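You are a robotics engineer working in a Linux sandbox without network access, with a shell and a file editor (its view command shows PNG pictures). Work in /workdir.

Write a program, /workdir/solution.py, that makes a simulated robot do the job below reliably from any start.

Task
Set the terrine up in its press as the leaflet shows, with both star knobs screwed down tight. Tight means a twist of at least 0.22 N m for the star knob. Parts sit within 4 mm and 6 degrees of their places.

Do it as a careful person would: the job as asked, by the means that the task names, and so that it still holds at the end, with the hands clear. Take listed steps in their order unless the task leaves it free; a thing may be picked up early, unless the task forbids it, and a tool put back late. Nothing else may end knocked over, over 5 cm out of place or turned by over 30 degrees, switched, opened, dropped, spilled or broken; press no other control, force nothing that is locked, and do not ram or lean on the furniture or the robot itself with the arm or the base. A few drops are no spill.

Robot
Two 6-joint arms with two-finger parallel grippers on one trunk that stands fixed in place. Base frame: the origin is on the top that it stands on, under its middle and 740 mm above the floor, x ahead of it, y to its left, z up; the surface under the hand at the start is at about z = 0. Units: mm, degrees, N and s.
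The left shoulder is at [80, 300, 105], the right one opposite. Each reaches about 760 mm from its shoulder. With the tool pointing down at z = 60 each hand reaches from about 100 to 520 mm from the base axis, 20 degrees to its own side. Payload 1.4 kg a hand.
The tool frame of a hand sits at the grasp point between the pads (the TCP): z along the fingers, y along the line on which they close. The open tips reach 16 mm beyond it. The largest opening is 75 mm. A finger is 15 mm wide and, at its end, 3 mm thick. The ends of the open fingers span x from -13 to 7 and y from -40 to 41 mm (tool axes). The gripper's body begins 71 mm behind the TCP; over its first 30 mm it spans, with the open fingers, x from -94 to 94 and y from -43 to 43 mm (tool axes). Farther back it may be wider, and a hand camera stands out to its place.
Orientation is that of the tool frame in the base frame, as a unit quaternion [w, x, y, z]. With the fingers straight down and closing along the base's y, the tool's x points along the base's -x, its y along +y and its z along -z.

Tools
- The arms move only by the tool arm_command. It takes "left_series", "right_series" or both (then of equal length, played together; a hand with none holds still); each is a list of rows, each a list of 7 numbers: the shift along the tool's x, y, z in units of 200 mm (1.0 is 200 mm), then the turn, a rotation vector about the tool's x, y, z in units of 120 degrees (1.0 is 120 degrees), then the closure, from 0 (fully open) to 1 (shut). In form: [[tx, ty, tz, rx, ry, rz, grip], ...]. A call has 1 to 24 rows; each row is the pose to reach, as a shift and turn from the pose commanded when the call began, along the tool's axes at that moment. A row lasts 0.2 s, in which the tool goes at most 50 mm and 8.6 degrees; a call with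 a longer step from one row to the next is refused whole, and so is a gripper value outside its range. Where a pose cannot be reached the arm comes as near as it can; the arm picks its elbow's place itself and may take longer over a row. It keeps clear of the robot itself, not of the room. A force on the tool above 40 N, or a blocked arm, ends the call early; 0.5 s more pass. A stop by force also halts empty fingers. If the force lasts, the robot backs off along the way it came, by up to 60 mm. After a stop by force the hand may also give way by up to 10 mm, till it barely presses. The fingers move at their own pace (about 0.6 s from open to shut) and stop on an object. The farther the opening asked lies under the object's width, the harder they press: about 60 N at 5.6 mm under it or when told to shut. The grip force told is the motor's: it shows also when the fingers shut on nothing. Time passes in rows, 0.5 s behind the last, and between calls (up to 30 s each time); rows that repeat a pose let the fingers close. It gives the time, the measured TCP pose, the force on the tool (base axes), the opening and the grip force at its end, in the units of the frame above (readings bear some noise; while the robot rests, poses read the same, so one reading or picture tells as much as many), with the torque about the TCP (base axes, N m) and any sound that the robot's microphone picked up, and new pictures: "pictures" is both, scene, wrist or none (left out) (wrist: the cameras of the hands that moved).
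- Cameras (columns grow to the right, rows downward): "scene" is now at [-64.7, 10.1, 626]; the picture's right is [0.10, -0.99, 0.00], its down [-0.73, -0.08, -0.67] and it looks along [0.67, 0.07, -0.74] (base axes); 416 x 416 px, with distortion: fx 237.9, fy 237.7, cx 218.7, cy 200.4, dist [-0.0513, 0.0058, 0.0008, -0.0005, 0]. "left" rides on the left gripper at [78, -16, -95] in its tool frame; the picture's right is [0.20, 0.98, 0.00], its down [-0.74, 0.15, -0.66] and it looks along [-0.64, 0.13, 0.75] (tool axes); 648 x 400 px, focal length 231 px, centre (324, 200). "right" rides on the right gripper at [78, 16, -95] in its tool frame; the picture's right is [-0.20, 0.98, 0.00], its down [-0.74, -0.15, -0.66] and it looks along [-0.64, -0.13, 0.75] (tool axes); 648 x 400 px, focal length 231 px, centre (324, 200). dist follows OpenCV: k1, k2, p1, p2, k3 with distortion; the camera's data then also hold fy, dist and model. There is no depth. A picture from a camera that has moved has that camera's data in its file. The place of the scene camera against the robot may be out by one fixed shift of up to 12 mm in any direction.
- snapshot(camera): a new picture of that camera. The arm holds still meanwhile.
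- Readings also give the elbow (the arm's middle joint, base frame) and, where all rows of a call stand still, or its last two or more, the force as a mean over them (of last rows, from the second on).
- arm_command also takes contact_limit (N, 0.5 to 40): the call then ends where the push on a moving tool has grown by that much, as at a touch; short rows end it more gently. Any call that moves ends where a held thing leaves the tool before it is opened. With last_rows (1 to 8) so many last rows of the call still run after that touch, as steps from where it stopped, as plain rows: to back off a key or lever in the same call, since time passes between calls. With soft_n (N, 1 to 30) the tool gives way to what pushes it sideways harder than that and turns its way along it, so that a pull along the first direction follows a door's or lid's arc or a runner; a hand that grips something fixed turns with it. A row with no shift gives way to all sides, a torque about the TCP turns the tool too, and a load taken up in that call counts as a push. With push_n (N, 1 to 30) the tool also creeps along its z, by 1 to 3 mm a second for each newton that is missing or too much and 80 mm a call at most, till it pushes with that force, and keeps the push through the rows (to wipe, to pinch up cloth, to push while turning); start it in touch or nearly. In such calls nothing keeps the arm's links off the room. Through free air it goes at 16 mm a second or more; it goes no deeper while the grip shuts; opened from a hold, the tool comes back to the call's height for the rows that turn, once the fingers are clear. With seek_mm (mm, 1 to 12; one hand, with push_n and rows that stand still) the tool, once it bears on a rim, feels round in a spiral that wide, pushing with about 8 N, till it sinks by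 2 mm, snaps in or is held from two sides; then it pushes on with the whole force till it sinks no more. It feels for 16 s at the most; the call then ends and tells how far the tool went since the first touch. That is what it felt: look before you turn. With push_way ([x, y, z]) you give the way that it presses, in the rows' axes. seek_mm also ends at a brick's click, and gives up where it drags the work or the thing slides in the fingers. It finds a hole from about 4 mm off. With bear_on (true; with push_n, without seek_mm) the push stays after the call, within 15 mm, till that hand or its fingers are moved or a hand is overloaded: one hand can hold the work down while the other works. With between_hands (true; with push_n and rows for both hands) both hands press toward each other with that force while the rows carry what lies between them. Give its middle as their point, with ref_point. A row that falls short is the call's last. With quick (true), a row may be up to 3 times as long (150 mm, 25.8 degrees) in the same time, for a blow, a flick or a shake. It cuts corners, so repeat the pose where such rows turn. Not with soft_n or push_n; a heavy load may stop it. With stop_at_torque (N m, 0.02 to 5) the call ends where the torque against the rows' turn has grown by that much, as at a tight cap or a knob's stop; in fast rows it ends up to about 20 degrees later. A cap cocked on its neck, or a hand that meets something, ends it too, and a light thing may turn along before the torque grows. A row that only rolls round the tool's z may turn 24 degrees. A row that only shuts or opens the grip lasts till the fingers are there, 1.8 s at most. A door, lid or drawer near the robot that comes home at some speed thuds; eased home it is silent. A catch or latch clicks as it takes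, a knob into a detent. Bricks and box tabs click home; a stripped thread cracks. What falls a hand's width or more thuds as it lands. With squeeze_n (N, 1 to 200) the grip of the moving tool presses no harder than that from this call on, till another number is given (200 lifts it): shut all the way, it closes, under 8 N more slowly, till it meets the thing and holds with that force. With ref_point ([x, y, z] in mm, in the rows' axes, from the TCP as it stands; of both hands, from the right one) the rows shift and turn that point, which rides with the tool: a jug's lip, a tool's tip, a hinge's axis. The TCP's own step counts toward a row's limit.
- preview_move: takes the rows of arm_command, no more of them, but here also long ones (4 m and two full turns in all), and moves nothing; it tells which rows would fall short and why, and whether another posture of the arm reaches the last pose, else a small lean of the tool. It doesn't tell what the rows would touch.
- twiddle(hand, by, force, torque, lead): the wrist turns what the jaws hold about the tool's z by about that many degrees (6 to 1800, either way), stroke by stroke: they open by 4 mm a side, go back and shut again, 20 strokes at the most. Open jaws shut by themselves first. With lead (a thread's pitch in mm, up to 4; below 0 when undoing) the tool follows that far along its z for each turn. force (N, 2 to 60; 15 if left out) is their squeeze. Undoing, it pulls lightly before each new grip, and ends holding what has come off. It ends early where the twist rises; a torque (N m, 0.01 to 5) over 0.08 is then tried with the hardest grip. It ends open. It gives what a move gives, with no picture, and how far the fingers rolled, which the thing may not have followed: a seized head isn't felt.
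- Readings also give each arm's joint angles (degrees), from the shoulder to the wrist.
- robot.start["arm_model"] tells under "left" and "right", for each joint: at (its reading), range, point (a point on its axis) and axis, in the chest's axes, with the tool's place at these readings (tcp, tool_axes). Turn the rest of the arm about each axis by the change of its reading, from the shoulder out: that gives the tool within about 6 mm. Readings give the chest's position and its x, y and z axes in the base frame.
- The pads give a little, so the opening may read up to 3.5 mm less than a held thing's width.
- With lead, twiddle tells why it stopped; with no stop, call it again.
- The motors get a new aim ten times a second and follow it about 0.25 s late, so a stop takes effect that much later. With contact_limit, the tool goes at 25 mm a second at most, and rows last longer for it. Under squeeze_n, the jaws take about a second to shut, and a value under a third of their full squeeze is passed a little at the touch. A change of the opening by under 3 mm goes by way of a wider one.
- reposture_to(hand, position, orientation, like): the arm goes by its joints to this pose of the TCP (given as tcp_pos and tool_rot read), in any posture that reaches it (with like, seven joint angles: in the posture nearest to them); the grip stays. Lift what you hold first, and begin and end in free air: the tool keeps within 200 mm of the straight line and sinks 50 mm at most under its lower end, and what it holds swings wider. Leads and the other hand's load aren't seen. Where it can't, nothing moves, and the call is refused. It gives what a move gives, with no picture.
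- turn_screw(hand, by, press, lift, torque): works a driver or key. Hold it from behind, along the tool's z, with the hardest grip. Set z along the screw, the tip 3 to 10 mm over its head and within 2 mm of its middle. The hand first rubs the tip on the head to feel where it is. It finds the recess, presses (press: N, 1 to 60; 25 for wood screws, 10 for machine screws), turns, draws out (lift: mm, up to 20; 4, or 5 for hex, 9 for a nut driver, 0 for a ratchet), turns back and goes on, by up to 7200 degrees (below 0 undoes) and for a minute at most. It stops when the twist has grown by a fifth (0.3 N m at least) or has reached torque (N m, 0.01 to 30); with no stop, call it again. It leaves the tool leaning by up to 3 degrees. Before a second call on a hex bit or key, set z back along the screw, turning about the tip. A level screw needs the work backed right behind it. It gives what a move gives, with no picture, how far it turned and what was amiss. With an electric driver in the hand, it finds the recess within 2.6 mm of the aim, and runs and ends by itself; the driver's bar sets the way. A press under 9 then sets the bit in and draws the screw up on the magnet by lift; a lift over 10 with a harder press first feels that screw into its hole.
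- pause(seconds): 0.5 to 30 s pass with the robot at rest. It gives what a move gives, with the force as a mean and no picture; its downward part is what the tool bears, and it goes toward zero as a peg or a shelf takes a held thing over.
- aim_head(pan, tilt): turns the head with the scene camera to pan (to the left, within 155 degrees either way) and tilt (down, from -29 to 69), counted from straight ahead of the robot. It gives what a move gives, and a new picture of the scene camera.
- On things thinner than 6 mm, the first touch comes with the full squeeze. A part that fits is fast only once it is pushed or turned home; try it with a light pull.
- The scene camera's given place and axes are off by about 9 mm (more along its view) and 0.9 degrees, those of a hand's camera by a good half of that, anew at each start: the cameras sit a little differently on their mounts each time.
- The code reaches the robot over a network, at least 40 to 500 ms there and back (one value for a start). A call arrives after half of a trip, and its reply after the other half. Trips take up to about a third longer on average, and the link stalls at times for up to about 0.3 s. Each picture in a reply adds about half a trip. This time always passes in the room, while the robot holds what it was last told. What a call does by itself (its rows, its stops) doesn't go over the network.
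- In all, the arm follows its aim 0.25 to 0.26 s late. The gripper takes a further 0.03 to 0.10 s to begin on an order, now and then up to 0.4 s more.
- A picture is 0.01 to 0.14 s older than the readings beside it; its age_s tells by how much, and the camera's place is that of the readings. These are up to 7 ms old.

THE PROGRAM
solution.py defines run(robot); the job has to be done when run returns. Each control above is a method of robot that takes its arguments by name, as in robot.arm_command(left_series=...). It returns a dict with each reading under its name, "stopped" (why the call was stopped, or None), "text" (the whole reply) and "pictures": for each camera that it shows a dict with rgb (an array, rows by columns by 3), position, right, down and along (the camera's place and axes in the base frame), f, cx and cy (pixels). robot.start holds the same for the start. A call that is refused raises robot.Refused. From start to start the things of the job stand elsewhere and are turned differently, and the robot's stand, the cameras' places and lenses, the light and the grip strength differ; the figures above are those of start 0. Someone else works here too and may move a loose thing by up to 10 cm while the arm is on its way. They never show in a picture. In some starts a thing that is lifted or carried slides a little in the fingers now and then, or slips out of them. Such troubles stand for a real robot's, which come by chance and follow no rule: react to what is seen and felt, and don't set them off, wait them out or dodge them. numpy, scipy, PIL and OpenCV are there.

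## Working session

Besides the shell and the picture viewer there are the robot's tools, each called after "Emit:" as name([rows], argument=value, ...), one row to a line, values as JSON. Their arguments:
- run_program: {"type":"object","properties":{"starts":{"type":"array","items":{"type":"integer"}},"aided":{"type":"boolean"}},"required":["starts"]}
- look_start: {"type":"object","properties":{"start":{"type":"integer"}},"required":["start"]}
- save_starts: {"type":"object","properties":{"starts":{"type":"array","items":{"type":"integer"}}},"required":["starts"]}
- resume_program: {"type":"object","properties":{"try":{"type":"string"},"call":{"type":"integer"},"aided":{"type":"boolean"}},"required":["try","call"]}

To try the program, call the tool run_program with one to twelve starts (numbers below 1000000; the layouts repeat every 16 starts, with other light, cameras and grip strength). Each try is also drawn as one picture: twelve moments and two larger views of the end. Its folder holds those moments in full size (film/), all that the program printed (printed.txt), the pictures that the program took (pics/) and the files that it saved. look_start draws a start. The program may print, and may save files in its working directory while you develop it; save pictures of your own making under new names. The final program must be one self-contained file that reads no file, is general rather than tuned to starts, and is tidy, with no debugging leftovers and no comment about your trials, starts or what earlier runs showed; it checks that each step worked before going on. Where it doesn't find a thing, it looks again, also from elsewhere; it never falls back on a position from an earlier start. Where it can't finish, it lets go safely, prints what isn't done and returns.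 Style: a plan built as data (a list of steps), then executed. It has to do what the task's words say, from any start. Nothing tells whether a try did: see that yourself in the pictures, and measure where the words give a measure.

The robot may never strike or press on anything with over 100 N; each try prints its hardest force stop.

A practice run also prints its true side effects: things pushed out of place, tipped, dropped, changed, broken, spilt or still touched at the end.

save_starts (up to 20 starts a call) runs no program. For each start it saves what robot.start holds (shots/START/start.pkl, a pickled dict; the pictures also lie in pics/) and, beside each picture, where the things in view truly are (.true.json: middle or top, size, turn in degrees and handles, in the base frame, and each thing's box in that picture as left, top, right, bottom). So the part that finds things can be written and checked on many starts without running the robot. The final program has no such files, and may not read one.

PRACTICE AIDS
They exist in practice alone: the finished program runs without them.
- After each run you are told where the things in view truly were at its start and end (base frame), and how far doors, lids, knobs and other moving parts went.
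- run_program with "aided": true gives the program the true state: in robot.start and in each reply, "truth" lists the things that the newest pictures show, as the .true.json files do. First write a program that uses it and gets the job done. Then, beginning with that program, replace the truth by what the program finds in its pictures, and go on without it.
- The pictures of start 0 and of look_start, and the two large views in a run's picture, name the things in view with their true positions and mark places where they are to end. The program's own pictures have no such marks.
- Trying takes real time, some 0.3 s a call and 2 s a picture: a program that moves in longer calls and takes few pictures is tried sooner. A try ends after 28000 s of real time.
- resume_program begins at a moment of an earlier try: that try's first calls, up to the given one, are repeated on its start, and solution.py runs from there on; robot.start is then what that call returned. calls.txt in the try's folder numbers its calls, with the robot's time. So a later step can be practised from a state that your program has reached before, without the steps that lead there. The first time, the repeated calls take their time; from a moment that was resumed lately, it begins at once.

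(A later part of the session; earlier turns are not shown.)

Emit:
run_program(starts=[108,109,110,111,112,113,114,115,116,117,118,119])

```text
start 108: the program ran to its end; ended at 2242 s after 835 calls; force stops 0; side effects: none; picture: runs/027_start108/film.png
truly, at the start (base frame, mm): terrine press middle [404.0, 83.0, 67.0], turned -92.0 degrees; drip tray middle [228.0, 351.0, 10.0], turned 132.0 degrees; terrine mould middle [531.0, 273.0, 30.0], turned 93.0 degrees; pressing plate middle [492.0, -226.0, 18.0], turned 95.0 degrees; bridge bar middle [294.0, 86.0, 6.0], turned -87.0 degrees; pusher block middle [427.0, -137.0, 20.0], turned 171.0 degrees; pusher block middle [231.0, -92.0, 20.0], turned -70.0 degrees; star knob middle [157.0, 109.0, 12.0], turned 148.0 degrees; star knob middle [201.0, -200.0, 12.0], turned -172.0 degrees; tart shell middle [357.0, -387.0, 12.0], turned 124.0 degrees; salmon cone middle [463.0, -418.0, 49.0], turned 90.0 degrees; tart shell middle [277.0, -387.0, 12.0], turned 90.0 degrees; pastry tray middle [317.0, -427.0, 6.0], turned -90.0 degrees; salmon cone middle [463.0, -482.0, 49.0], turned 90.0 degrees; tart shell middle [357.0, -467.0, 12.0], turned 141.0 degrees; cone stand middle [495.0, -450.0, 15.0], turned -90.0 degrees
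truly, at the end (base frame, mm): terrine press middle [404.0, 83.0, 67.0], turned -92.0 degrees; drip tray middle [404.0, 82.0, 21.0], turned 87.0 degrees; terrine mould middle [404.0, 82.0, 45.0], turned -93.0 degrees; pressing plate middle [403.0, 83.0, 78.0], turned 87.0 degrees; bridge bar middle [405.0, 83.0, 116.0], turned -92.0 degrees; pusher block middle [400.0, 35.0, 90.0], turned -176.0 degrees; pusher block middle [405.0, 131.0, 90.0], turned -59.0 degrees; star knob middle [400.0, -35.0, 134.0], turned 110.0 degrees; star knob middle [387.0, 197.0, 28.0], turned -158.0 degrees
To fasten the knob: the knob is not where it was thought to be.
To fasten the knob: no knob is to be seen.
To fasten the knob: the knob is not where it was thought to be.
To fasten the knob: the knob is not where it was thought to be.
To fasten the knob: no knob is to be seen.
To fasten the knob: no knob is to be seen.
To fasten the knob: no knob is to be seen.
To fasten the knob: the knob is not where it was thought to be.
To fasten the knob: the knob is not where it was thought to be.
To fasten the knob: the knob is not where it was thought to be.
Not done: fasten the knob.

start 109: the program ran to its end; ended at 1376 s after 453 calls; force stops 0; side effects: none; picture: runs/027_start109/film.png
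truly, at the start (base frame, mm): terrine press middle [383.0, -185.0, 67.0], turned -99.0 degrees; drip tray middle [210.0, 97.0, 10.0], turned 139.0 degrees; terrine mould middle [563.0, 175.0, 30.0], turned -87.0 degrees; pressing plate middle [468.0, -436.0, 18.0], turned 173.0 degrees; bridge bar middle [254.0, -149.0, 6.0], turned -88.0 degrees; pusher block middle [502.0, -331.0, 20.0], turned -109.0 degrees; pusher block middle [491.0, -165.0, 20.0], turned 14.0 degrees; star knob middle [157.0, -109.0, 12.0], turned -172.0 degrees; star knob middle [278.0, -438.0, 12.0], turned 72.0 degrees; pump spout middle [405.0, 552.0, 36.0], turned -90.0 degrees; terrine press leaflet middle [680.0, -147.0, 133.0], turned -91.0 degrees; tart shell middle [357.0, -587.0, 12.0], turned 124.0 degrees; tart shell middle [277.0, -587.0, 12.0], turned 90.0 degrees; salmon cone middle [463.0, -618.0, 49.0], turned 90.0 degrees; drying block middle [405.0, 630.0, 10.0], turned -90.0 degrees; avocado cone middle [527.0, -618.0, 49.0], turned 90.0 degrees
truly, at the end (base frame, mm): terrine press middle [382.0, -185.0, 67.0], turned -99.0 degrees; drip tray middle [381.0, -184.0, 21.0], turned 81.0 degrees; terrine mould middle [382.0, -183.0, 45.0], turned -99.0 degrees; pressing plate middle [381.0, -184.0, 78.0], turned -99.0 degrees; bridge bar middle [381.0, -185.0, 116.0], turned -99.0 degrees; pusher block middle [373.0, -232.0, 90.0], turned -88.0 degrees; pusher block middle [388.0, -137.0, 90.0], turned 95.0 degrees; star knob middle [400.0, -68.0, 134.0], turned -141.0 degrees; star knob middle [364.0, -302.0, 134.0], turned -178.0 degrees
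To place the plate: the plate is not where it was thought to be.
To place the bar: the right arm stopped: stopped in row 11 (right hand): the held thing left the tool; the commanded pose is now the measured one.
The terrine is in its press and both knobs are tight.

start 110: the program ran to its end; ended at 1075 s after 382 calls; force stops 0; side effects: none; picture: runs/027_start110/film.png
truly, at the start (base frame, mm): terrine press middle [313.0, 103.0, 67.0], turned -3.0 degrees; drip tray middle [235.0, 288.0, 10.0], turned 43.0 degrees; terrine mould middle [491.0, 343.0, 30.0], turned 61.0 degrees; pressing plate middle [375.0, -86.0, 18.0], turned -6.0 degrees; bridge bar middle [167.0, -191.0, 6.0], turned -92.0 degrees; pusher block middle [394.0, -177.0, 20.0], turned -48.0 degrees; pusher block middle [225.0, -134.0, 20.0], turned 114.0 degrees; star knob middle [237.0, -235.0, 12.0], turned 145.0 degrees; star knob middle [437.0, -301.0, 12.0], turned 97.0 degrees; salmon cone middle [413.0, -468.0, 49.0], turned 90.0 degrees; avocado cone middle [477.0, -468.0, 49.0], turned 90.0 degrees; tart shell middle [307.0, -437.0, 12.0], turned 124.0 degrees; cone stand middle [445.0, -500.0, 15.0], turned -90.0 degrees; salmon cone middle [413.0, -532.0, 49.0], turned 90.0 degrees; pastry tray middle [267.0, -477.0, 6.0], turned -90.0 degrees; avocado cone middle [477.0, -532.0, 49.0], turned 90.0 degrees
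truly, at the end (base frame, mm): terrine press middle [313.0, 103.0, 67.0], turned -3.0 degrees; drip tray middle [313.0, 102.0, 21.0], turned -3.0 degrees; terrine mould middle [312.0, 103.0, 45.0], turned -3.0 degrees; pressing plate middle [311.0, 103.0, 78.0], turned -3.0 degrees; bridge bar middle [312.0, 103.0, 116.0], turned -3.0 degrees; pusher block middle [358.0, 99.0, 90.0], turned -52.0 degrees; pusher block middle [262.0, 106.0, 90.0], turned 127.0 degrees; star knob middle [431.0, 97.0, 134.0], turned -140.0 degrees; star knob middle [196.0, 109.0, 134.0], turned -174.0 degrees; tart shell middle [227.0, -517.0, 12.0], turned 107.0 degrees; tart shell middle [227.0, -437.0, 12.0], turned 90.0 degrees
To place the mould: the mould is not where it was thought to be.
The terrine is in its press and both knobs are tight.

start 111: the program ran to its end; ended at 462 s after 64 calls; force stops 0; side effects: none; picture: runs/027_start111/film.png
truly, at the start (base frame, mm): terrine press middle [390.0, -157.0, 67.0], turned -89.0 degrees; drip tray middle [406.0, 124.0, 10.0], turned -86.0 degrees; terrine mould middle [556.0, 178.0, 30.0], turned -75.0 degrees; pressing plate middle [518.0, -260.0, 18.0], turned 76.0 degrees; bridge bar middle [184.0, 27.0, 6.0], turned -60.0 degrees; pusher block middle [405.0, -408.0, 20.0], turned -39.0 degrees; pusher block middle [256.0, -246.0, 20.0], turned -133.0 degrees; star knob middle [227.0, -149.0, 12.0], turned 33.0 degrees; pump spout middle [405.0, 552.0, 36.0], turned -90.0 degrees; terrine press leaflet middle [683.0, -168.0, 133.0], turned -89.0 degrees; tart shell middle [357.0, -587.0, 12.0], turned 124.0 degrees; tart shell middle [277.0, -587.0, 12.0], turned 90.0 degrees; salmon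 cone middle [463.0, -618.0, 49.0], turned 90.0 degrees; drying block middle [405.0, 630.0, 10.0], turned -90.0 degrees; avocado cone middle [527.0, -618.0, 49.0], turned 90.0 degrees; pastry tray middle [317.0, -627.0, 6.0], turned -90.0 degrees
truly, at the end (base frame, mm): terrine press middle [390.0, -157.0, 67.0], turned -89.0 degrees; drip tray middle [406.0, 124.0, 10.0], turned -86.0 degrees; terrine mould middle [556.0, 178.0, 30.0], turned -75.0 degrees; pressing plate middle [518.0, -260.0, 18.0], turned 76.0 degrees; bridge bar middle [184.0, 27.0, 6.0], turned -60.0 degrees; pusher block middle [405.0, -408.0, 20.0], turned -39.0 degrees; pusher block middle [256.0, -246.0, 20.0], turned -133.0 degrees; star knob middle [227.0, -149.0, 12.0], turned 33.0 degrees; star knob middle [192.0, -384.0, 12.0], turned -9.0 degrees
To place the tray: the press is not to be seen.
To place the tray: the press is not to be seen.
To place the tray: the press is not to be seen.
To place the tray: the press is not to be seen.
To place the tray: the press is not to be seen.
To place the tray: the press is not to be seen.
To place the tray: the press is not to be seen.
To place the tray: the press is not to be seen.
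To place the tray: the press is not to be seen.
To place the tray: the press is not to be seen.
Not done: place the tray, place the mould, place the plate, place the block, place the block, place the bar, fasten the knob, fasten the knob.

start 112: the program ran to its end; ended at 1099 s after 380 calls; force stops 0; side effects: none; picture: runs/027_start112/film.png
truly, at the start (base frame, mm): terrine press middle [380.0, 17.0, 67.0], turned -2.0 degrees; drip tray middle [287.0, 258.0, 10.0], turned 164.0 degrees; terrine mould middle [557.0, 241.0, 30.0], turned -169.0 degrees; pressing plate middle [565.0, -399.0, 18.0], turned 59.0 degrees; bridge bar middle [553.0, -83.0, 6.0], turned -92.0 degrees; pusher block middle [465.0, -233.0, 20.0], turned -140.0 degrees; pusher block middle [399.0, -230.0, 20.0], turned 143.0 degrees; star knob middle [405.0, -93.0, 12.0], turned -155.0 degrees; star knob middle [290.0, -199.0, 12.0], turned -136.0 degrees; tart shell middle [357.0, -487.0, 12.0], turned 124.0 degrees; salmon cone middle [463.0, -518.0, 49.0], turned 90.0 degrees; tart shell middle [277.0, -487.0, 12.0], turned 90.0 degrees; avocado cone middle [527.0, -518.0, 49.0], turned 90.0 degrees; pastry tray middle [317.0, -527.0, 6.0], turned -90.0 degrees; cone stand middle [495.0, -550.0, 15.0], turned -90.0 degrees; tart shell middle [357.0, -567.0, 12.0], turned 141.0 degrees
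truly, at the end (base frame, mm): terrine press middle [380.0, 17.0, 67.0], turned -2.0 degrees; drip tray middle [379.0, 18.0, 21.0], turned 178.0 degrees; terrine mould middle [378.0, 17.0, 45.0], turned 178.0 degrees; pressing plate middle [377.0, 17.0, 78.0], turned 178.0 degrees; bridge bar middle [379.0, 17.0, 116.0], turned 178.0 degrees; star knob middle [262.0, 22.0, 134.0], turned 151.0 degrees; star knob middle [498.0, 13.0, 134.0], turned -65.0 degrees
The terrine is in its press and both knobs are tight.

start 113: the program ran to its end; ended at 1238 s after 429 calls; force stops 0; side effects: none; picture: runs/027_start113/film.png
truly, at the start (base frame, mm): terrine press middle [459.0, -220.0, 67.0], turned -70.0 degrees; drip tray middle [173.0, -28.0, 10.0], turned -48.0 degrees; terrine mould middle [559.0, 82.0, 30.0], turned 171.0 degrees; pressing plate middle [571.0, -526.0, 18.0], turned -172.0 degrees; bridge bar middle [315.0, -229.0, 6.0], turned -86.0 degrees; pusher block middle [205.0, -267.0, 20.0], turned -112.0 degrees; pusher block middle [390.0, -556.0, 20.0], turned 131.0 degrees; star knob middle [368.0, -435.0, 12.0], turned 162.0 degrees; star knob middle [285.0, -566.0, 12.0], turned -60.0 degrees; tart shell middle [277.0, -687.0, 12.0], turned 90.0 degrees; pump spout middle [405.0, 452.0, 36.0], turned -90.0 degrees; pastry tray middle [317.0, -727.0, 6.0], turned -90.0 degrees; tart shell middle [277.0, -767.0, 12.0], turned 107.0 degrees; tart shell middle [357.0, -687.0, 12.0], turned 124.0 degrees; drying block middle [405.0, 530.0, 10.0], turned -90.0 degrees; salmon cone middle [463.0, -718.0, 49.0], turned 90.0 degrees
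truly, at the end (base frame, mm): terrine press middle [459.0, -220.0, 67.0], turned -70.0 degrees; drip tray middle [458.0, -219.0, 21.0], turned -70.0 degrees; terrine mould middle [459.0, -218.0, 45.0], turned 110.0 degrees; pressing plate middle [458.0, -219.0, 78.0], turned 110.0 degrees; bridge bar middle [458.0, -219.0, 116.0], turned 110.0 degrees; pusher block middle [474.0, -263.0, 90.0], turned 14.0 degrees; pusher block middle [440.0, -174.0, 90.0], turned -179.0 degrees; star knob middle [499.0, -330.0, 134.0], turned -149.0 degrees; star knob middle [418.0, -109.0, 134.0], turned 65.0 degrees
The terrine is in its press and both knobs are tight.

start 114: the program ran to its end; ended at 1102 s after 398 calls; force stops 0; side effects: none; picture: runs/027_start114/film.png
truly, at the start (base frame, mm): terrine press middle [365.0, 39.0, 67.0], turned -95.0 degrees; drip tray middle [256.0, 421.0, 10.0], turned 109.0 degrees; terrine mould middle [410.0, 237.0, 30.0], turned -3.0 degrees; pressing plate middle [551.0, -223.0, 18.0], turned 6.0 degrees; bridge bar middle [172.0, 99.0, 6.0], turned 59.0 degrees; pusher block middle [451.0, -135.0, 20.0], turned 77.0 degrees; pusher block middle [314.0, -217.0, 20.0], turned -86.0 degrees; star knob middle [499.0, 23.0, 12.0], turned -34.0 degrees; star knob middle [273.0, -160.0, 12.0], turned -144.0 degrees; tart shell middle [357.0, -387.0, 12.0], turned 124.0 degrees; salmon cone middle [463.0, -418.0, 49.0], turned 90.0 degrees; tart shell middle [277.0, -387.0, 12.0], turned 90.0 degrees; pastry tray middle [317.0, -427.0, 6.0], turned -90.0 degrees; salmon cone middle [463.0, -482.0, 49.0], turned 90.0 degrees; tart shell middle [357.0, -467.0, 12.0], turned 141.0 degrees; cone stand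 middle [495.0, -450.0, 15.0], turned -90.0 degrees
truly, at the end (base frame, mm): terrine press middle [364.0, 39.0, 67.0], turned -95.0 degrees; drip tray middle [365.0, 38.0, 21.0], turned -96.0 degrees; terrine mould middle [366.0, 37.0, 45.0], turned -96.0 degrees; pressing plate middle [365.0, 37.0, 78.0], turned 84.0 degrees; bridge bar middle [365.0, 40.0, 116.0], turned 85.0 degrees; pusher block middle [359.0, -11.0, 90.0], turned 101.0 degrees; pusher block middle [368.0, 85.0, 90.0], turned 13.0 degrees; star knob middle [375.0, 156.0, 134.0], turned 20.0 degrees; star knob middle [354.0, -79.0, 134.0], turned -81.0 degrees
The terrine is in its press and both knobs are tight.

start 115: the program ran to its end; ended at 1381 s after 441 calls; force stops 0; side effects: none; picture: runs/027_start115/film.png
truly, at the start (base frame, mm): terrine press middle [490.0, 87.0, 67.0], turned 92.0 degrees; drip tray middle [277.0, 238.0, 10.0], turned 16.0 degrees; terrine mould middle [570.0, 393.0, 30.0], turned 38.0 degrees; pressing plate middle [534.0, -308.0, 18.0], turned -35.0 degrees; bridge bar middle [342.0, 8.0, 6.0], turned 88.0 degrees; pusher block middle [353.0, -265.0, 20.0], turned -168.0 degrees; pusher block middle [265.0, 5.0, 20.0], turned 16.0 degrees; star knob middle [218.0, -110.0, 12.0], turned 35.0 degrees; star knob middle [270.0, -205.0, 12.0], turned 23.0 degrees; tart shell middle [357.0, -387.0, 12.0], turned 124.0 degrees; salmon cone middle [463.0, -418.0, 49.0], turned 90.0 degrees; tart shell middle [277.0, -387.0, 12.0], turned 90.0 degrees; pastry tray middle [317.0, -427.0, 6.0], turned -90.0 degrees; salmon cone middle [463.0, -482.0, 49.0], turned 90.0 degrees; tart shell middle [357.0, -467.0, 12.0],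 turned 141.0 degrees; cone stand middle [495.0, -450.0, 15.0], turned -90.0 degrees
truly, at the end (base frame, mm): terrine press middle [490.0, 87.0, 67.0], turned 92.0 degrees; drip tray middle [489.0, 87.0, 21.0], turned -88.0 degrees; terrine mould middle [490.0, 88.0, 45.0], turned -88.0 degrees; pressing plate middle [489.0, 87.0, 78.0], turned 92.0 degrees; bridge bar middle [490.0, 87.0, 116.0], turned -88.0 degrees; pusher block middle [490.0, 38.0, 90.0], turned -91.0 degrees; pusher block middle [486.0, 135.0, 90.0], turned -11.0 degrees; star knob middle [485.0, 205.0, 134.0], turned 102.0 degrees; star knob middle [495.0, -31.0, 134.0], turned 96.0 degrees
To place the plate: the left arm stopped: stopped in row 10 (left hand): the held thing left the tool; the commanded pose is now the measured one.
The terrine is in its press and both knobs are tight.

start 116: the program ran to its end; ended at 1220 s after 432 calls; force stops 0; side effects: none; picture: runs/027_start116/film.png
truly, at the start (base frame, mm): terrine press middle [393.0, -66.0, 67.0], turned -91.0 degrees; drip tray middle [380.0, 241.0, 10.0], turned 95.0 degrees; terrine mould middle [648.0, 221.0, 30.0], turned -77.0 degrees; pressing plate middle [562.0, -437.0, 18.0], turned 131.0 degrees; bridge bar middle [186.0, -124.0, 6.0], turned 49.0 degrees; pusher block middle [345.0, -372.0, 20.0], turned -35.0 degrees; pusher block middle [251.0, -301.0, 20.0], turned 34.0 degrees; star knob middle [375.0, -271.0, 12.0], turned -27.0 degrees; star knob middle [468.0, -321.0, 12.0], turned -49.0 degrees; tart shell middle [357.0, -537.0, 12.0], turned 124.0 degrees; salmon cone middle [463.0, -568.0, 49.0], turned 90.0 degrees; tart shell middle [277.0, -537.0, 12.0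], turned 90.0 degrees; avocado cone middle [527.0, -568.0, 49.0], turned 90.0 degrees; pastry tray middle [317.0, -577.0, 6.0], turned -90.0 degrees; pump spout middle [405.0, 602.0, 36.0], turned -90.0 degrees; cone stand middle [495.0, -600.0, 15.0], turned -90.0 degrees
truly, at the end (base frame, mm): terrine press middle [393.0, -66.0, 67.0], turned -91.0 degrees; drip tray middle [393.0, -67.0, 21.0], turned 89.0 degrees; terrine mould middle [392.0, -69.0, 45.0], turned -91.0 degrees; pressing plate middle [392.0, -68.0, 78.0], turned -91.0 degrees; bridge bar middle [393.0, -65.0, 116.0], turned 89.0 degrees; pusher block middle [392.0, -116.0, 90.0], turned 24.0 degrees; pusher block middle [393.0, -21.0, 90.0], turned 3.0 degrees; star knob middle [391.0, -184.0, 134.0], turned -40.0 degrees; star knob middle [395.0, 52.0, 134.0], turned -30.0 degrees
To place the tray: the tray is not where it was thought to be.
The terrine is in its press and both knobs are tight.

start 117: the program ran to its end; ended at 1222 s after 407 calls; force stops 0; side effects: none; picture: runs/027_start117/film.png
truly, at the start (base frame, mm): terrine press middle [297.0, -34.0, 67.0], turned -171.0 degrees; drip tray middle [472.0, 339.0, 10.0], turned -90.0 degrees; terrine mould middle [600.0, 422.0, 30.0], turned 68.0 degrees; pressing plate middle [599.0, -249.0, 18.0], turned -55.0 degrees; bridge bar middle [211.0, 220.0, 6.0], turned 84.0 degrees; pusher block middle [408.0, 97.0, 20.0], turned -130.0 degrees; pusher block middle [456.0, 81.0, 20.0], turned -79.0 degrees; star knob middle [507.0, 157.0, 12.0], turned 29.0 degrees; star knob middle [351.0, -176.0, 12.0], turned -3.0 degrees; salmon cone middle [463.0, -368.0, 49.0], turned 90.0 degrees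; tart shell middle [357.0, -337.0, 12.0], turned 124.0 degrees; avocado cone middle [527.0, -368.0, 49.0], turned 90.0 degrees; salmon cone middle [463.0, -432.0, 49.0], turned 90.0 degrees; pastry tray middle [317.0, -377.0, 6.0], turned -90.0 degrees; tart shell middle [277.0, -337.0, 12.0], turned 90.0 degrees; tart shell middle [357.0, -417.0, 12.0], turned 141.0 degrees
truly, at the end (base frame, mm): terrine press middle [297.0, -34.0, 67.0], turned -171.0 degrees; drip tray middle [297.0, -34.0, 21.0], turned 9.0 degrees; terrine mould middle [296.0, -34.0, 45.0], turned 9.0 degrees; pressing plate middle [297.0, -34.0, 78.0], turned 9.0 degrees; bridge bar middle [297.0, -34.0, 116.0], turned 9.0 degrees; pusher block middle [249.0, -43.0, 90.0], turned -91.0 degrees; pusher block middle [344.0, -26.0, 90.0], turned -85.0 degrees; star knob middle [180.0, -52.0, 134.0], turned -17.0 degrees; star knob middle [414.0, -16.0, 134.0], turned -30.0 degrees
The terrine is in its press and both knobs are tight.

start 118: the program ran to its end; ended at 1181 s after 391 calls; force stops 0; side effects: none; picture: runs/027_start118/film.png
truly, at the start (base frame, mm): terrine press middle [352.0, 148.0, 67.0], turned -106.0 degrees; drip tray middle [195.0, 441.0, 10.0], turned 96.0 degrees; terrine mould middle [577.0, 431.0, 30.0], turned -157.0 degrees; pressing plate middle [463.0, -209.0, 18.0], turned 125.0 degrees; bridge bar middle [205.0, 126.0, 6.0], turned -95.0 degrees; pusher block middle [77.0, -23.0, 20.0], turned -50.0 degrees; pusher block middle [367.0, -55.0, 20.0], turned 45.0 degrees; star knob middle [116.0, 113.0, 12.0], turned 179.0 degrees; star knob middle [343.0, -186.0, 12.0], turned 11.0 degrees; salmon cone middle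 [413.0, -368.0, 49.0], turned 90.0 degrees; avocado cone middle [477.0, -368.0, 49.0], turned 90.0 degrees; tart shell middle [307.0, -337.0, 12.0], turned 124.0 degrees; salmon cone middle [413.0, -432.0, 49.0], turned 90.0 degrees; cone stand middle [445.0, -400.0, 15.0], turned -90.0 degrees; avocado cone middle [477.0, -432.0, 49.0], turned 90.0 degrees; tart shell middle [307.0, -417.0, 12.0], turned 141.0 degrees
truly, at the end (base frame, mm): terrine press middle [352.0, 148.0, 67.0], turned -106.0 degrees; drip tray middle [351.0, 148.0, 21.0], turned -106.0 degrees; terrine mould middle [350.0, 150.0, 45.0], turned 74.0 degrees; pressing plate middle [351.0, 149.0, 78.0], turned -106.0 degrees; bridge bar middle [352.0, 148.0, 116.0], turned -105.0 degrees; pusher block middle [365.0, 195.0, 90.0], turned 25.0 degrees; pusher block middle [338.0, 102.0, 90.0], turned 59.0 degrees; star knob middle [320.0, 35.0, 134.0], turned -77.0 degrees; star knob middle [385.0, 262.0, 134.0], turned 105.0 degrees; tart shell middle [227.0, -417.0, 12.0], turned 107.0 degrees; tart shell middle [227.0, -337.0, 12.0], turned 90.0 degrees
The terrine is in its press and both knobs are tight.

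start 119: the program ran to its end; ended at 1200 s after 416 calls; force stops 0; side effects: none; picture: runs/027_start119/film.png
truly, at the start (base frame, mm): terrine press middle [458.0, 21.0, 67.0], turned 90.0 degrees; drip tray middle [305.0, 319.0, 10.0], turned 152.0 degrees; terrine mould middle [494.0, 326.0, 30.0], turned -64.0 degrees; pressing plate middle [449.0, -224.0, 18.0], turned -76.0 degrees; bridge bar middle [264.0, 11.0, 6.0], turned 90.0 degrees; pusher block middle [345.0, 3.0, 20.0], turned -41.0 degrees; pusher block middle [290.0, -263.0, 20.0], turned 35.0 degrees; star knob middle [345.0, 82.0, 12.0], turned -4.0 degrees; star knob middle [184.0, -98.0, 12.0], turned -113.0 degrees; tart shell middle [357.0, -387.0, 12.0], turned 124.0 degrees; salmon cone middle [463.0, -418.0, 49.0], turned 90.0 degrees; tart shell middle [277.0, -387.0, 12.0], turned 90.0 degrees; pastry tray middle [317.0, -427.0, 6.0], turned -90.0 degrees; salmon cone middle [463.0, -482.0, 49.0], turned 90.0 degrees; tart shell middle [357.0, -467.0, 12.0], turned 141.0 degrees; cone stand middle [495.0, -450.0, 15.0], turned -90.0 degrees
truly, at the end (base frame, mm): terrine press middle [457.0, 20.0, 67.0], turned 90.0 degrees; drip tray middle [457.0, 19.0, 21.0], turned 90.0 degrees; terrine mould middle [457.0, 20.0, 45.0], turned -90.0 degrees; pressing plate middle [456.0, 20.0, 78.0], turned -90.0 degrees; bridge bar middle [457.0, 21.0, 116.0], turned 89.0 degrees; pusher block middle [456.0, 69.0, 90.0], turned -27.0 degrees; pusher block middle [455.0, -28.0, 90.0], turned 126.0 degrees; star knob middle [458.0, 138.0, 134.0], turned 25.0 degrees; star knob middle [456.0, -98.0, 134.0], turned -72.0 degrees
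The terrine is in its press and both knobs are tight.
```

```bash
cd /workdir; ls runs | tail -14; wc -l src/*.py; cat runs/027_start111/printed.txt | head -20; echo ----; cat runs/027_start108/printed.txt | head -30; ls runs/027_start111/pics | head -20
```

```text
026_start98
026_start99
027_start108
027_start109
027_start110
027_start111
027_start112
027_start113
027_start114
027_start115
027_start116
027_start117
027_start118
027_start119
   191 src/a_geometry.py
   196 src/b_parts.py
   194 src/c_vision.py
   159 src/d_belief.py
   258 src/e_arm.py
   111 src/f_room.py
   192 src/g_planner.py
   196 src/h_survey.py
   576 src/i_job.py
    82 src/z_dev.py
  2155 total
To place the tray: the press is not to be seen.
To place the tray: the press is not to be seen.
To place the tray: the press is not to be seen.
To place the tray: the press is not to be seen.
To place the tray: the press is not to be seen.
To place the tray: the press is not to be seen.
To place the tray: the press is not to be seen.
To place the tray: the press is not to be seen.
To place the tray: the press is not to be seen.
To place the tray: the press is not to be seen.
Not done: place the tray, place the mould, place the plate, place the block, place the block, place the bar, fasten the knob, fasten the knob.
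----
To fasten the knob: the knob is not where it was thought to be.
To fasten the knob: no knob is to be seen.
To fasten the knob: the knob is not where it was thought to be.
To fasten the knob: the knob is not where it was thought to be.
To fasten the knob: no knob is to be seen.
To fasten the knob: no knob is to be seen.
To fasten the knob: no knob is to be seen.
To fasten the knob: the knob is not where it was thought to be.
To fasten the knob: the knob is not where it was thought to be.
To fasten the knob: the knob is not where it was thought to be.
Not done: fasten the knob.
000_left.json
000_left.png
000_right.json
000_right.png
000_scene.json
000_scene.png
007_scene.json
007_scene.png
008_scene.json
008_scene.png
009_scene.json
009_scene.png
010_scene.json
010_scene.png
011_scene.json
011_scene.png
012_scene.json
012_scene.png
013_scene.json
013_scene.png
```

```bash
cd /workdir; cat src/h_survey.py
```

```text
# ---------------------------------------------------------------- finding things

FLAT = np.array([6, 6, 0.1, 0.1, 0.1, 4])
LEANING = np.array([8, 8, 7, 7, 7, 4])  # a part that has fallen may lie on the edge of something,
PROPPED = np.array([10, 10, 4, 5, 5, 13])  # or with one end high up on it,
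STREWN = np.array([20, 15, 5, 6, 5, 10])  # or anywhere about its seat on the press
# How a thing shows from above: its tint, its half sizes and the heights between which it is that wide;
# how far off a patch may put it, how many such patches are tried, its pose when it rests like that,
# what such a find starts behind by, and what it loses each time that a close look does not bear it out.
# The first look of a kind is the usual one; the others are only tried after trouble with such a part.
Look = namedtuple("Look", "tint a b heights error count rest handicap penalty", defaults=(FLAT, 5, np.eye(4), 0, 0.12))


def propped(half_length, angle):
    """The pose of a part of which one end is raised."""
    return shift(z=half_length * abs(np.sin(np.radians(angle)))) @ turn(Y, angle)


def flat_or_leaning(tint, a, b, high):
    rests = [(LEANING, 5, shift(z=10))] + [(PROPPED, 3, propped(a, angle)) for angle in (-20, 20)]
    return [Look(tint, a, b, (0, high))] + [
        Look(tint, a, b, rest[2, 3] + (0, high), error, count, rest, 0.08) for error, count, rest in rests]


LOOKS = {
    "leaflet": [Look(LIGHT, 215, 20, (0,), np.array([15, 15, 3, 0.6, 0.6, 4]), 16)],
    "press": [Look(LIGHT, 135, 58, (0, 10))],
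    "tray": flat_or_leaning(LIGHT, 95, 42, 20),
    "mould": flat_or_leaning(ORANGE, 80, 28, 60),
    "plate": flat_or_leaning(LIGHT, 75, 23, 9),
    "bar": flat_or_leaning(LIGHT, 133, 14, 12),
    "block": [Look(BLUE, 12, 12, (0, 40), penalty=0.3)] + [
        Look(BLUE, 20, 12, (4, 20), FLAT * (1, 1, 1, 1, 1, 4), 3, shift(-20 * s, 0, 12.2) @ turn(Y, 90 * s), 0.45)
        for s in ENDS],
    "knob": [Look(DARK, 19, 19, (11, 24), FLAT * (1, 1, 1, 1, 1, 6))],
}
# How a knob may come to rest when it is dropped: its tilt, its direction and how far these may be out.
KNOB_RESTS = ([(tilt, 0, error) for tilt in (0, 180) for error in (FLAT, LEANING)]
              + [(tilt, yaw, np.array([7, 7, 2, 2, 2, 20])) for tilt in (49, 90) for yaw in range(0, 360, 45)])
Hunch = namedtuple("Hunch", "kind pose error carrier")
Find = namedtuple("Find", "merit pose error carrier eye picture")
SURE, LIKELY = 1.27, 1.1  # merits of a find: how well it fills its stencil plus the share of its edges seen
ASKEW = np.array([0, 0, 3, 3, 3, 0])  # how a part may sit on the press
HUNCH = 0.65  # stands in for the stencil where a thing is looked for at a given place


def stencil(look, yaw):
    """Weights that add up a footprint and take off what lies along its four sides."""
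    margin = 9 + look.a / 10
    marks = CELL * np.arange(-(half := int((np.hypot(look.a, look.b) + margin) / CELL) + 1), half + 1)
    spots = abs(np.stack(np.meshgrid(marks, marks, indexing="ij"), -1) @ turn(Z, yaw)[:2, :2]) - (look.a, look.b)
    within, beyond = ramp(spots, 0, -CELL), ramp(spots, 1, 1 + CELL) * ramp(spots, margin + CELL, margin)
    inside, ends, sides = within.prod(-1), beyond[..., 0] * within[..., 1], within[..., 0] * beyond[..., 1]
    return inside / inside.sum() - ends / ends.sum() / 2 - sides / sides.sum() / 2


def from_above(picture, camera, image, height):
    """An image of the picture's size, redrawn on the map at some height; what is not in view is nan."""
    points = put(inv(camera), MAP + (0, 0, height))
    pixels = picture.project(points)
    return np.where(picture.shows(pixels) & (points[..., 2] > 30), pick(image.astype(np.float32), pixels), np.nan)


def patches(picture, camera, look):
    """How well, and where on the table, patches have the tint and outline of a thing; y points off the camera."""
    tinted = likeness(picture.image, look.tint)
    solid = np.nan_to_num(np.min([from_above(picture, camera, tinted, z) for z in look.heights], 0), nan=0.4)
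    yaws = np.arange(0, 180, 5 if look.a > 50 else 15) if look.a > look.b else [0]
    scores = np.array([cv2.filter2D(solid, -1, stencil(look, yaw)) for yaw in yaws])
    best = scores.max(0) + RANDOM.uniform(0, 1e-4, solid.shape)
    peaks = np.argwhere((best == ndimage.maximum_filter(best, 9)) & (best > 0.3))
    found = []
    for i, j in sorted(peaks, key=lambda cell: -best[tuple(cell)])[:look.count]:
        spot = shift(*MAP[i, j]) @ turn(Z, yaws[scores[:, i, j].argmax()])
        found.append((best[i, j], spot @ turn(Z, 180 * (put(inv(spot), camera[None, :3, 3])[0, 1] > 0))))
    return found


def in_full_view(picture, shape, seen):
    """Whether a picture shows most of a shape, and from above."""
    return inv(seen)[2, 3] > 50 and picture.shows(picture.project(put(seen, shape.corners))).mean() > 0.7


class Finder:
    """Looks for things in views, which are pairs of a camera and its picture."""

    def __init__(self, belief, room):
        self.belief, self.room, self.hunches, self.refuted, self.troubled = belief, room, [], [], set()
        self.leaflets = [Thing(belief, "leaflet") for _ in range(3)]

    @property
    def missing(self):
        return [thing for thing in self.room.things if not thing.found]

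    def others(self, thing):
        return [other for other in self.room.things if other.known and other is not thing]

    def taken(self, thing, pose):
        """Whether a pose would put a thing into the middle of another; on the press only its twin counts."""
        middle = put(pose, np.array([(*thing.shape.prisms[0, :2], max(6, thing.shape.height / 5))]))
        return any(other.shape.distance(put(inv(other.place()), middle))[0] < 4
                   for other in self.others(thing) if pose[2, 3] < 8 or other.kind == thing.kind)

    def doubts(self, thing, pose):
        """How often a close look has not shown such a thing there, standing or lying like that."""
        return sum(kind == thing.kind and norm(other[:3, 3] - pose[:3, 3]) < 25 and tilt_of(inv(other) @ pose) < 45
                   for kind, other in self.refuted)

    def search(self, thing, views):
        """Fits a thing's edges to every patch that looks like it, and to every hunch."""
        looks = LOOKS[thing.kind] if thing.kind in self.troubled else LOOKS[thing.kind][:1]
        for eye, picture in views:
            camera = eye.camera(picture)
            others = [(other.shape, inv(camera) @ other.place()) for other in self.others(thing)]
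            guesses = [(score - look.handicap, spot @ look.rest, look.error, None)
                       for look in looks for score, spot in patches(picture, camera, look)]
            guesses += [(HUNCH, *hunch[1:]) for hunch in self.hunches if hunch.kind == thing.kind]
            for score, pose, error, carrier in guesses:
                within_reach = np.hypot(pose[0, 3] - 60, abs(pose[1, 3]) - 300) < 700
                if (within_reach or not thing.part) and not self.taken(thing, pose):
                    fit = Sighting(picture, thing.shape, inv(camera) @ pose, scatter(pose, error), others).fit()
                    if fit and fit.length > 20:
                        pose = pose @ twist(fit.offset)
                        merit = score + fit.support - looks[0].penalty * self.doubts(thing, pose)
                        if not carrier or in_full_view(picture, thing.shape, inv(camera) @ pose):
                            yield Find(merit, pose, error, carrier, eye, picture)

    def adopt(self, thing, finds, least):
        """Takes the best find as a thing's pose, if it has that much merit, and tells whether it has."""
        finds = [find for find in finds if find.merit > least and not self.taken(thing, find.pose)]
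        if finds:
            _, pose, error, carrier, eye, picture = max(finds, key=lambda find: find.merit)
            if thing.kind == "press" and pose[:3, 0] @ thing.pose[:3, 0] < 0:
                pose = pose @ turn(Z, 180)
            if carrier:
                self.belief.assume(thing, inv(carrier.place()) @ pose, 4 * ON_TABLE + ASKEW, carrier)
            else:
                self.belief.assume(thing, pose, np.maximum(error, (50, 50, 0.1, 0.1, 0.1, 30)))
                forecast = Forecast(self.belief, lambda change: inv(eye.camera(picture, change)) @ thing.place(change))
                forecast.learn(np.zeros(6), np.linalg.inv(thing.scatter((3, 3, 99, 99, 99, 3))))
        return bool(finds)

    def measure(self, thing, views):
        return [self.belief.observe(eye, picture, thing, self.others(thing)) for eye, picture in views]

    def find_leaflets(self, views):
        """Adds the leaflets that stand about to the obstacles, once."""
        finds = list(self.search(self.leaflets[0], views)) if self.leaflets else []
        while self.leaflets:
            leaflet = self.leaflets.pop()
            if self.adopt(leaflet, finds, SURE):
                self.room.things.append(leaflet)

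    def suspect(self, kind, seat, entry, press):
        """Starts the hunches afresh: a part may be in its seat or stuck above it, and a broad one may lie across it."""
        look = LOOKS[kind][0]
        self.hunches = [Hunch(kind, shift(z=height) @ seat, look.error + ASKEW, press) for height in (0, entry)]
        if kind in self.troubled and look.b > 20:
            self.hunches += [Hunch(kind, seat @ propped(look.a, angle), STREWN, press) for angle in range(-30, 31, 10)]

    def review(self, views):
        """Checks the press, and keeps only a hunch of each loose part, since someone may have moved it."""
        for thing in self.room.things:
            if thing.kind == "press" and thing.found:
                seen = self.measure(thing, views)
                if False in seen and True not in seen:
                    thing.forget()
            elif thing.part and thing.found and not thing.carrier:
                error = LOOKS[thing.kind][0].error + ASKEW * (tilt_of(thing.place()) > 1)
                self.hunches.append(Hunch(thing.kind, thing.place(), error, None))
                thing.forget()

    def scan(self, views, least):
        for thing in self.missing:
            if self.adopt(thing, self.search(thing, views), least):
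                self.measure(thing, views)

    def foreign(self, picture, camera):
        """The map of what is neither bare table nor a known thing, in one picture."""
        red, green, blue = np.moveaxis(np.log(cv2.GaussianBlur(picture.image, (0, 0), 0.8) + 0.03), -1, 0)
        bare = (abs(red - green) < 0.1) & (blue - green > -0.25) & (blue - red < 0.13) & (green > -1.1)
        picture = copy(picture)
        picture.covered = picture.covered.copy()
        solids = [(thing.shape, thing.place()) for thing in self.room.things if thing.known]
        for shape, pose in solids + [(POLE, np.eye(4))] + [(ARM_FOOT, shift(60, 300 * s)) for s in ENDS]:
            for corners in shape.corners.reshape(-1, 8, 3):
                picture.cover(put(inv(camera) @ pose, corners), 5)
        return from_above(picture, camera, ~bare, 0)

    def map_clutter(self, views):
        maps = [self.foreign(picture, eye.camera(picture)) for eye, picture in views]
        taken = np.nan_to_num(np.fmin.reduce(maps)) > 0.5
        taken = ndimage.binary_closing(ndimage.binary_opening(taken, iterations=2), iterations=3)
        self.room.note_clutter(ndimage.binary_fill_holes(taken))
```

```bash
cd /workdir; cat src/c_vision.py
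```

```text
# ---------------------------------------------------------------- pictures

RANDOM = np.random.default_rng(0)
# How each contrast mixes red, green and blue, in pictures scaled so that the table's wood is (1, 1, 1).
MIXES = np.array([(0, 0, 0.7), (-0.55, -0.45, 0), (-0.72, -0.3, 0.33), (1.6, -1.6, 0), (0.33, 0.33, 0.33),
                  (-0.5, 0, 0.5)], np.float32)
FAINT = 0.035  # the slope per pixel at which an edge counts half
SWELL = 0.5  # pixels by which a picture may show things too large or small
Fit = namedtuple("Fit", "offset information support length")


def wood_colour(rgb):
    """The commonest warm colour of a picture."""
    image = cv2.GaussianBlur(rgb.astype(np.float32), (0, 0), 1) + 4
    red, yellow = np.log(image[..., 0] / image[..., 1]), np.log(image[..., 1] / image[..., 2])
    warm = (red + yellow > 0.33) & (red + yellow < 1.2) & (image[..., 0] > 70) & (red > 0) & (yellow > 0)
    counts, marks, _ = np.histogram2d(red[warm], yellow[warm], 60, [[0, 0.9], [0, 0.9]])
    i, j = np.unravel_index(cv2.GaussianBlur(counts, (0, 0), 1.5).argmax(), counts.shape)
    return np.median(image[warm & (abs(red - marks[i]) < 0.07) & (abs(yellow - marks[j]) < 0.12)], 0)


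def ramp(value, none, full):
    return np.clip((value - none) / (full - none), 0, 1)


def likeness(colours, tint):
    """How far colours, taken against the wood, are grey or white (LIGHT), DARK, BLUE or ORANGE."""
    red, green, blue = np.moveaxis(np.log(colours + 0.03), -1, 0)
    cool, bright = blue - red, colours.mean(-1)
    if tint == LIGHT:
        grey = ramp(cool, 0.1, 0.26) * ramp(cool, 0.85, 0.6) * ramp(2 * green - red - blue, 0.4, 0.2)
        return grey * ramp(bright, 0.3, 0.5)
    if tint == DARK:
        return ramp(bright, 0.55, 0.3) * ramp(cool, 1.2, 0.7)
    if tint == BLUE:
        return ramp(cool, 0.5, 0.85) * ramp(blue - green, 0.15, 0.35)
    return ramp(red - green, 0.08, 0.22)


def pick(image, pixels):
    pixels = pixels.astype(np.float32)
    return cv2.remap(image, pixels[..., 0], pixels[..., 1], cv2.INTER_LINEAR, borderMode=cv2.BORDER_REPLICATE)


class Picture:
    """One camera picture, with its colours taken against the table's wood."""

    def __init__(self, data, wood):
        self.data, self.size = data, np.array(data["rgb"].shape[1::-1])
        axes = np.array([data["right"], data["down"], data["along"]], float).T
        self.pose = frame(Rotation.from_matrix(axes).as_matrix(), data["position"])
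        self.image = cv2.GaussianBlur((data["rgb"] / wood).astype(np.float32), (0, 0), 0.6)
        self.covered = np.zeros(self.image.shape[:2], np.uint8)
        self.fields, self.joints = {}, None

    def project(self, points):
        """Pixels of points given in the camera's frame."""
        data, depth = self.data, np.maximum(points[..., 2], 5)
        x, y = np.clip(points[..., 0] / depth, -2, 2), np.clip(points[..., 1] / depth, -2, 2)
        if data.get("dist") is not None:
            k1, k2, p1, p2, k3 = data["dist"][:5]
            r = x * x + y * y
            swell = 1 + r * (k1 + r * (k2 + r * k3))
            x, y = (x * swell + 2 * p1 * x * y + p2 * (r + 2 * x * x),
                    y * swell + 2 * p2 * x * y + p1 * (r + 2 * y * y))
        return np.stack([data["f"] * x + data["cx"], data.get("fy", data["f"]) * y + data["cy"]], -1) - 0.5

    def index(self, pixels):
        pixels = np.clip(pixels + 0.5, 0, self.size - 1).astype(int)
        return pixels[..., 1], pixels[..., 0]

    def shows(self, pixels):
        return ((pixels > 2) & (pixels < self.size - 3)).all(-1) & (self.covered[self.index(pixels)] == 0)

    def cover(self, points, margin):
        """Takes the hull of some points out of the picture."""
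        hull = cv2.convexHull(self.project(points).round().astype(np.int32))
        cv2.fillConvexPoly(self.covered, hull, 1)
        cv2.polylines(self.covered, [hull], True, 1, 2 * margin)

    def field(self, contrast, blur):
        """Blurred directions of one contrast's edges, as complex numbers; for metal the angle is doubled."""
        if (contrast, blur) not in self.fields:
            level = cv2.GaussianBlur(self.image.mean(2), (0, 0), 2) + 0.2
            slopes = []
            for mix in MIXES[[METAL, COOL] if contrast == METAL else [contrast]]:
                mixed = self.image @ mix
                slopes.append((cv2.Sobel(mixed, -1, 1, 0) + 1j * cv2.Sobel(mixed, -1, 0, 1)) / (-8 * level))
            power = sum(abs(slope) ** 2 for slope in slopes)
            field = sum(slope ** 2 for slope in slopes) if contrast == METAL else slopes[0] * np.sqrt(power)
            field = field / (power + (1.5 * FAINT) ** 2) * (self.covered == 0)
            self.fields[contrast, blur] = (cv2.GaussianBlur(field.real, (0, 0), blur)
                                           + 1j * cv2.GaussianBlur(field.imag, (0, 0), blur))
        return self.fields[contrast, blur]

    def edges_near(self, pixels, outward, contrasts, reach):
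        """For each model point: how far out the likeliest edge lies, and how clear it is."""
        steps = np.arange(-reach - 1, reach + 1.1, 0.5)
        line = pixels[:, None] + outward[:, None] * steps[:, None]
        along = (outward[:, ::-1] * (1, -1))[:, None]
        colours = sum(pick(self.image, line + k * along) for k in (-1, 0, 1)) / 3
        drop = (colours[:, :-2] - colours[:, 2:]) / (colours.mean((1, 2), keepdims=True) + 0.2)
        slope = np.where((contrasts == METAL)[:, None], np.hypot(drop @ MIXES[METAL], drop @ MIXES[COOL]),
                         np.maximum((drop * MIXES[contrasts][:, None]).sum(2), 0))
        before, here, after = slope[:, :-2], slope[:, 1:-1], slope[:, 2:]
        places = steps[2:-2] + np.clip((before - after) / np.minimum(before - 2 * here + after, -1e-9) / 4, -0.3, 0.3)
        clear = (here >= before) * (here > after) * here ** 2 / (here ** 2 + FAINT ** 2)
        clear = clear * np.minimum(here / 0.15, 1) ** 0.3 * np.exp(-(places / (0.4 * reach)) ** 2 / 2)
        inside = colours[contrasts == BLUE][:, np.maximum(np.arange(len(steps) - 4) - 4, 0)]
        clear[contrasts == BLUE] *= ramp(inside[..., 2] / (inside[..., 0] + 0.01), 1.3, 1.7)
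        best = np.arange(len(pixels)), clear.argmax(1)
        return places[best], clear[best]


class Sighting:
    """Fits a shape to one picture.  seen is its expected pose before the camera and spread the covariance
    of that pose in its own axes; others lists the (shape, pose before the camera) that may hide it."""

    def __init__(self, picture, shape, seen, spread, others=()):
        self.picture, self.shape, self.seen, self.spread, self.others = picture, shape, seen, spread, others

    def visible(self, offset):
        """The edge points in view: their places, pixels, outward normals, lengths in pixels and contrasts."""
        pose = self.seen @ twist(offset)
        points, runs, contrasts = self.shape.edges(inv(pose)[:3, 3])
        before = put(pose, points)
        pixels = self.picture.project(before)
        keep = (before[:, 2] > 30) & self.picture.shows(pixels)
        keep[keep] = in_sight(np.zeros(3), before[keep], self.others)
        points, pixels = points[keep], pixels[keep]
        along = self.picture.project(put(pose, points + runs[keep] / 10)) - pixels
        lengths = norm(along, axis=1) + 1e-9
        return points, pixels, along[:, ::-1] * (-1, 1) / lengths[:, None], lengths * 10, contrasts[keep]

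    def guesses(self):
        """Offsets to start from: where the pose is uncertain, the best of many random ones."""
        points, pixels, outward, lengths, contrasts = self.visible(np.zeros(6))
        if len(points) < 8:
            return [], 0
        few = slice(None, None, 1 + len(points) // 120)
        points, pixels, normals, contrasts = points[few], pixels[few], outward[few] @ (1, 1j), contrasts[few]
        root = np.linalg.cholesky(self.spread)

        def project(offsets):
            return self.picture.project(put(self.seen @ twist(offsets), points))

        stray = np.sqrt(((project(root.T) - pixels) ** 2).sum(0).mean())
        best, scale = np.zeros((1, 6)), 1.3
        while stray * scale > 1.2:
            blur = float(np.clip(round(stray * scale / 4), 1, 5))
            count = int(np.clip(400 * stray * scale, 1000, 6000))
            draws = best[RANDOM.integers(len(best), size=count)] + RANDOM.normal(size=(count, 6)) * scale
            rows, columns = self.picture.index(project(draws @ root.T))
            score = np.zeros(count)
            for contrast in set(contrasts):
                some = contrasts == contrast
                wanted = np.conj(normals[some] ** (2 if contrast == METAL else 1))
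                found = self.picture.field(contrast, blur)[rows[:, some], columns[:, some]]
                score += np.maximum((found * wanted).real, 0) @ lengths[few][some]
            score *= np.exp(-0.006 * (draws ** 2).sum(1))
            best, scale = draws[np.argsort(-score)[:25]], scale / 3.5
        starts = []
        for offset in np.r_[best @ root.T]:
            if len(starts) < 3 and all(abs(project(offset) - project(start)).max() > 2 for start in starts):
                starts.append(offset)
        return starts + [np.zeros(6)] * bool(1 < stray < 6), stray

    def refine(self, offset):
        """Moves the shape onto the edges nearby, which may all seem a little swollen or shrunk.

        The support is the share of its edges that are found; ends and sides count alike, however long they are.
        """
        prior, state = np.diag(np.full(7, 1 / SWELL ** 2)), np.r_[offset, 0]
        prior[:6, :6] = np.linalg.inv(self.spread)
        for reach in (5, 4, 3, 2.5, 2, 2):
            points, pixels, outward, lengths, contrasts = self.visible(state[:6])
            if len(points) < 8:
                return None
            misses, clear = self.picture.edges_near(pixels + outward * state[6], outward, contrasts, reach)
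            nudged = self.picture.project(put(self.seen @ twist(state[:6] + np.eye(6) * 0.01), points))
            slopes = np.vstack([((nudged - pixels) * outward).sum(2) / 0.01, np.ones(len(points))])
            weighted = slopes * (clear * lengths / 4)
            known = weighted @ slopes.T
            state = state + np.linalg.solve(known + prior, weighted @ misses - prior @ state)
        information = known[:6, :6] - np.outer(known[6, :6], known[6, :6]) / (known + prior)[6, 6]
        shares = lengths * slopes[:2] ** 2 / ((slopes[:2] ** 2).sum(0) + 1e-9) + 10 * lengths / lengths.sum()
        return Fit(state[:6], information, np.mean(shares @ clear / shares.sum(1)), lengths.sum())

    def fit(self):
        fits = [fit for fit in map(self.refine, self.guesses()[0]) if fit]
        prior = np.linalg.inv(self.spread)
        return max(fits, key=lambda fit: fit.support - 0.004 * fit.offset @ prior @ fit.offset, default=None)
```

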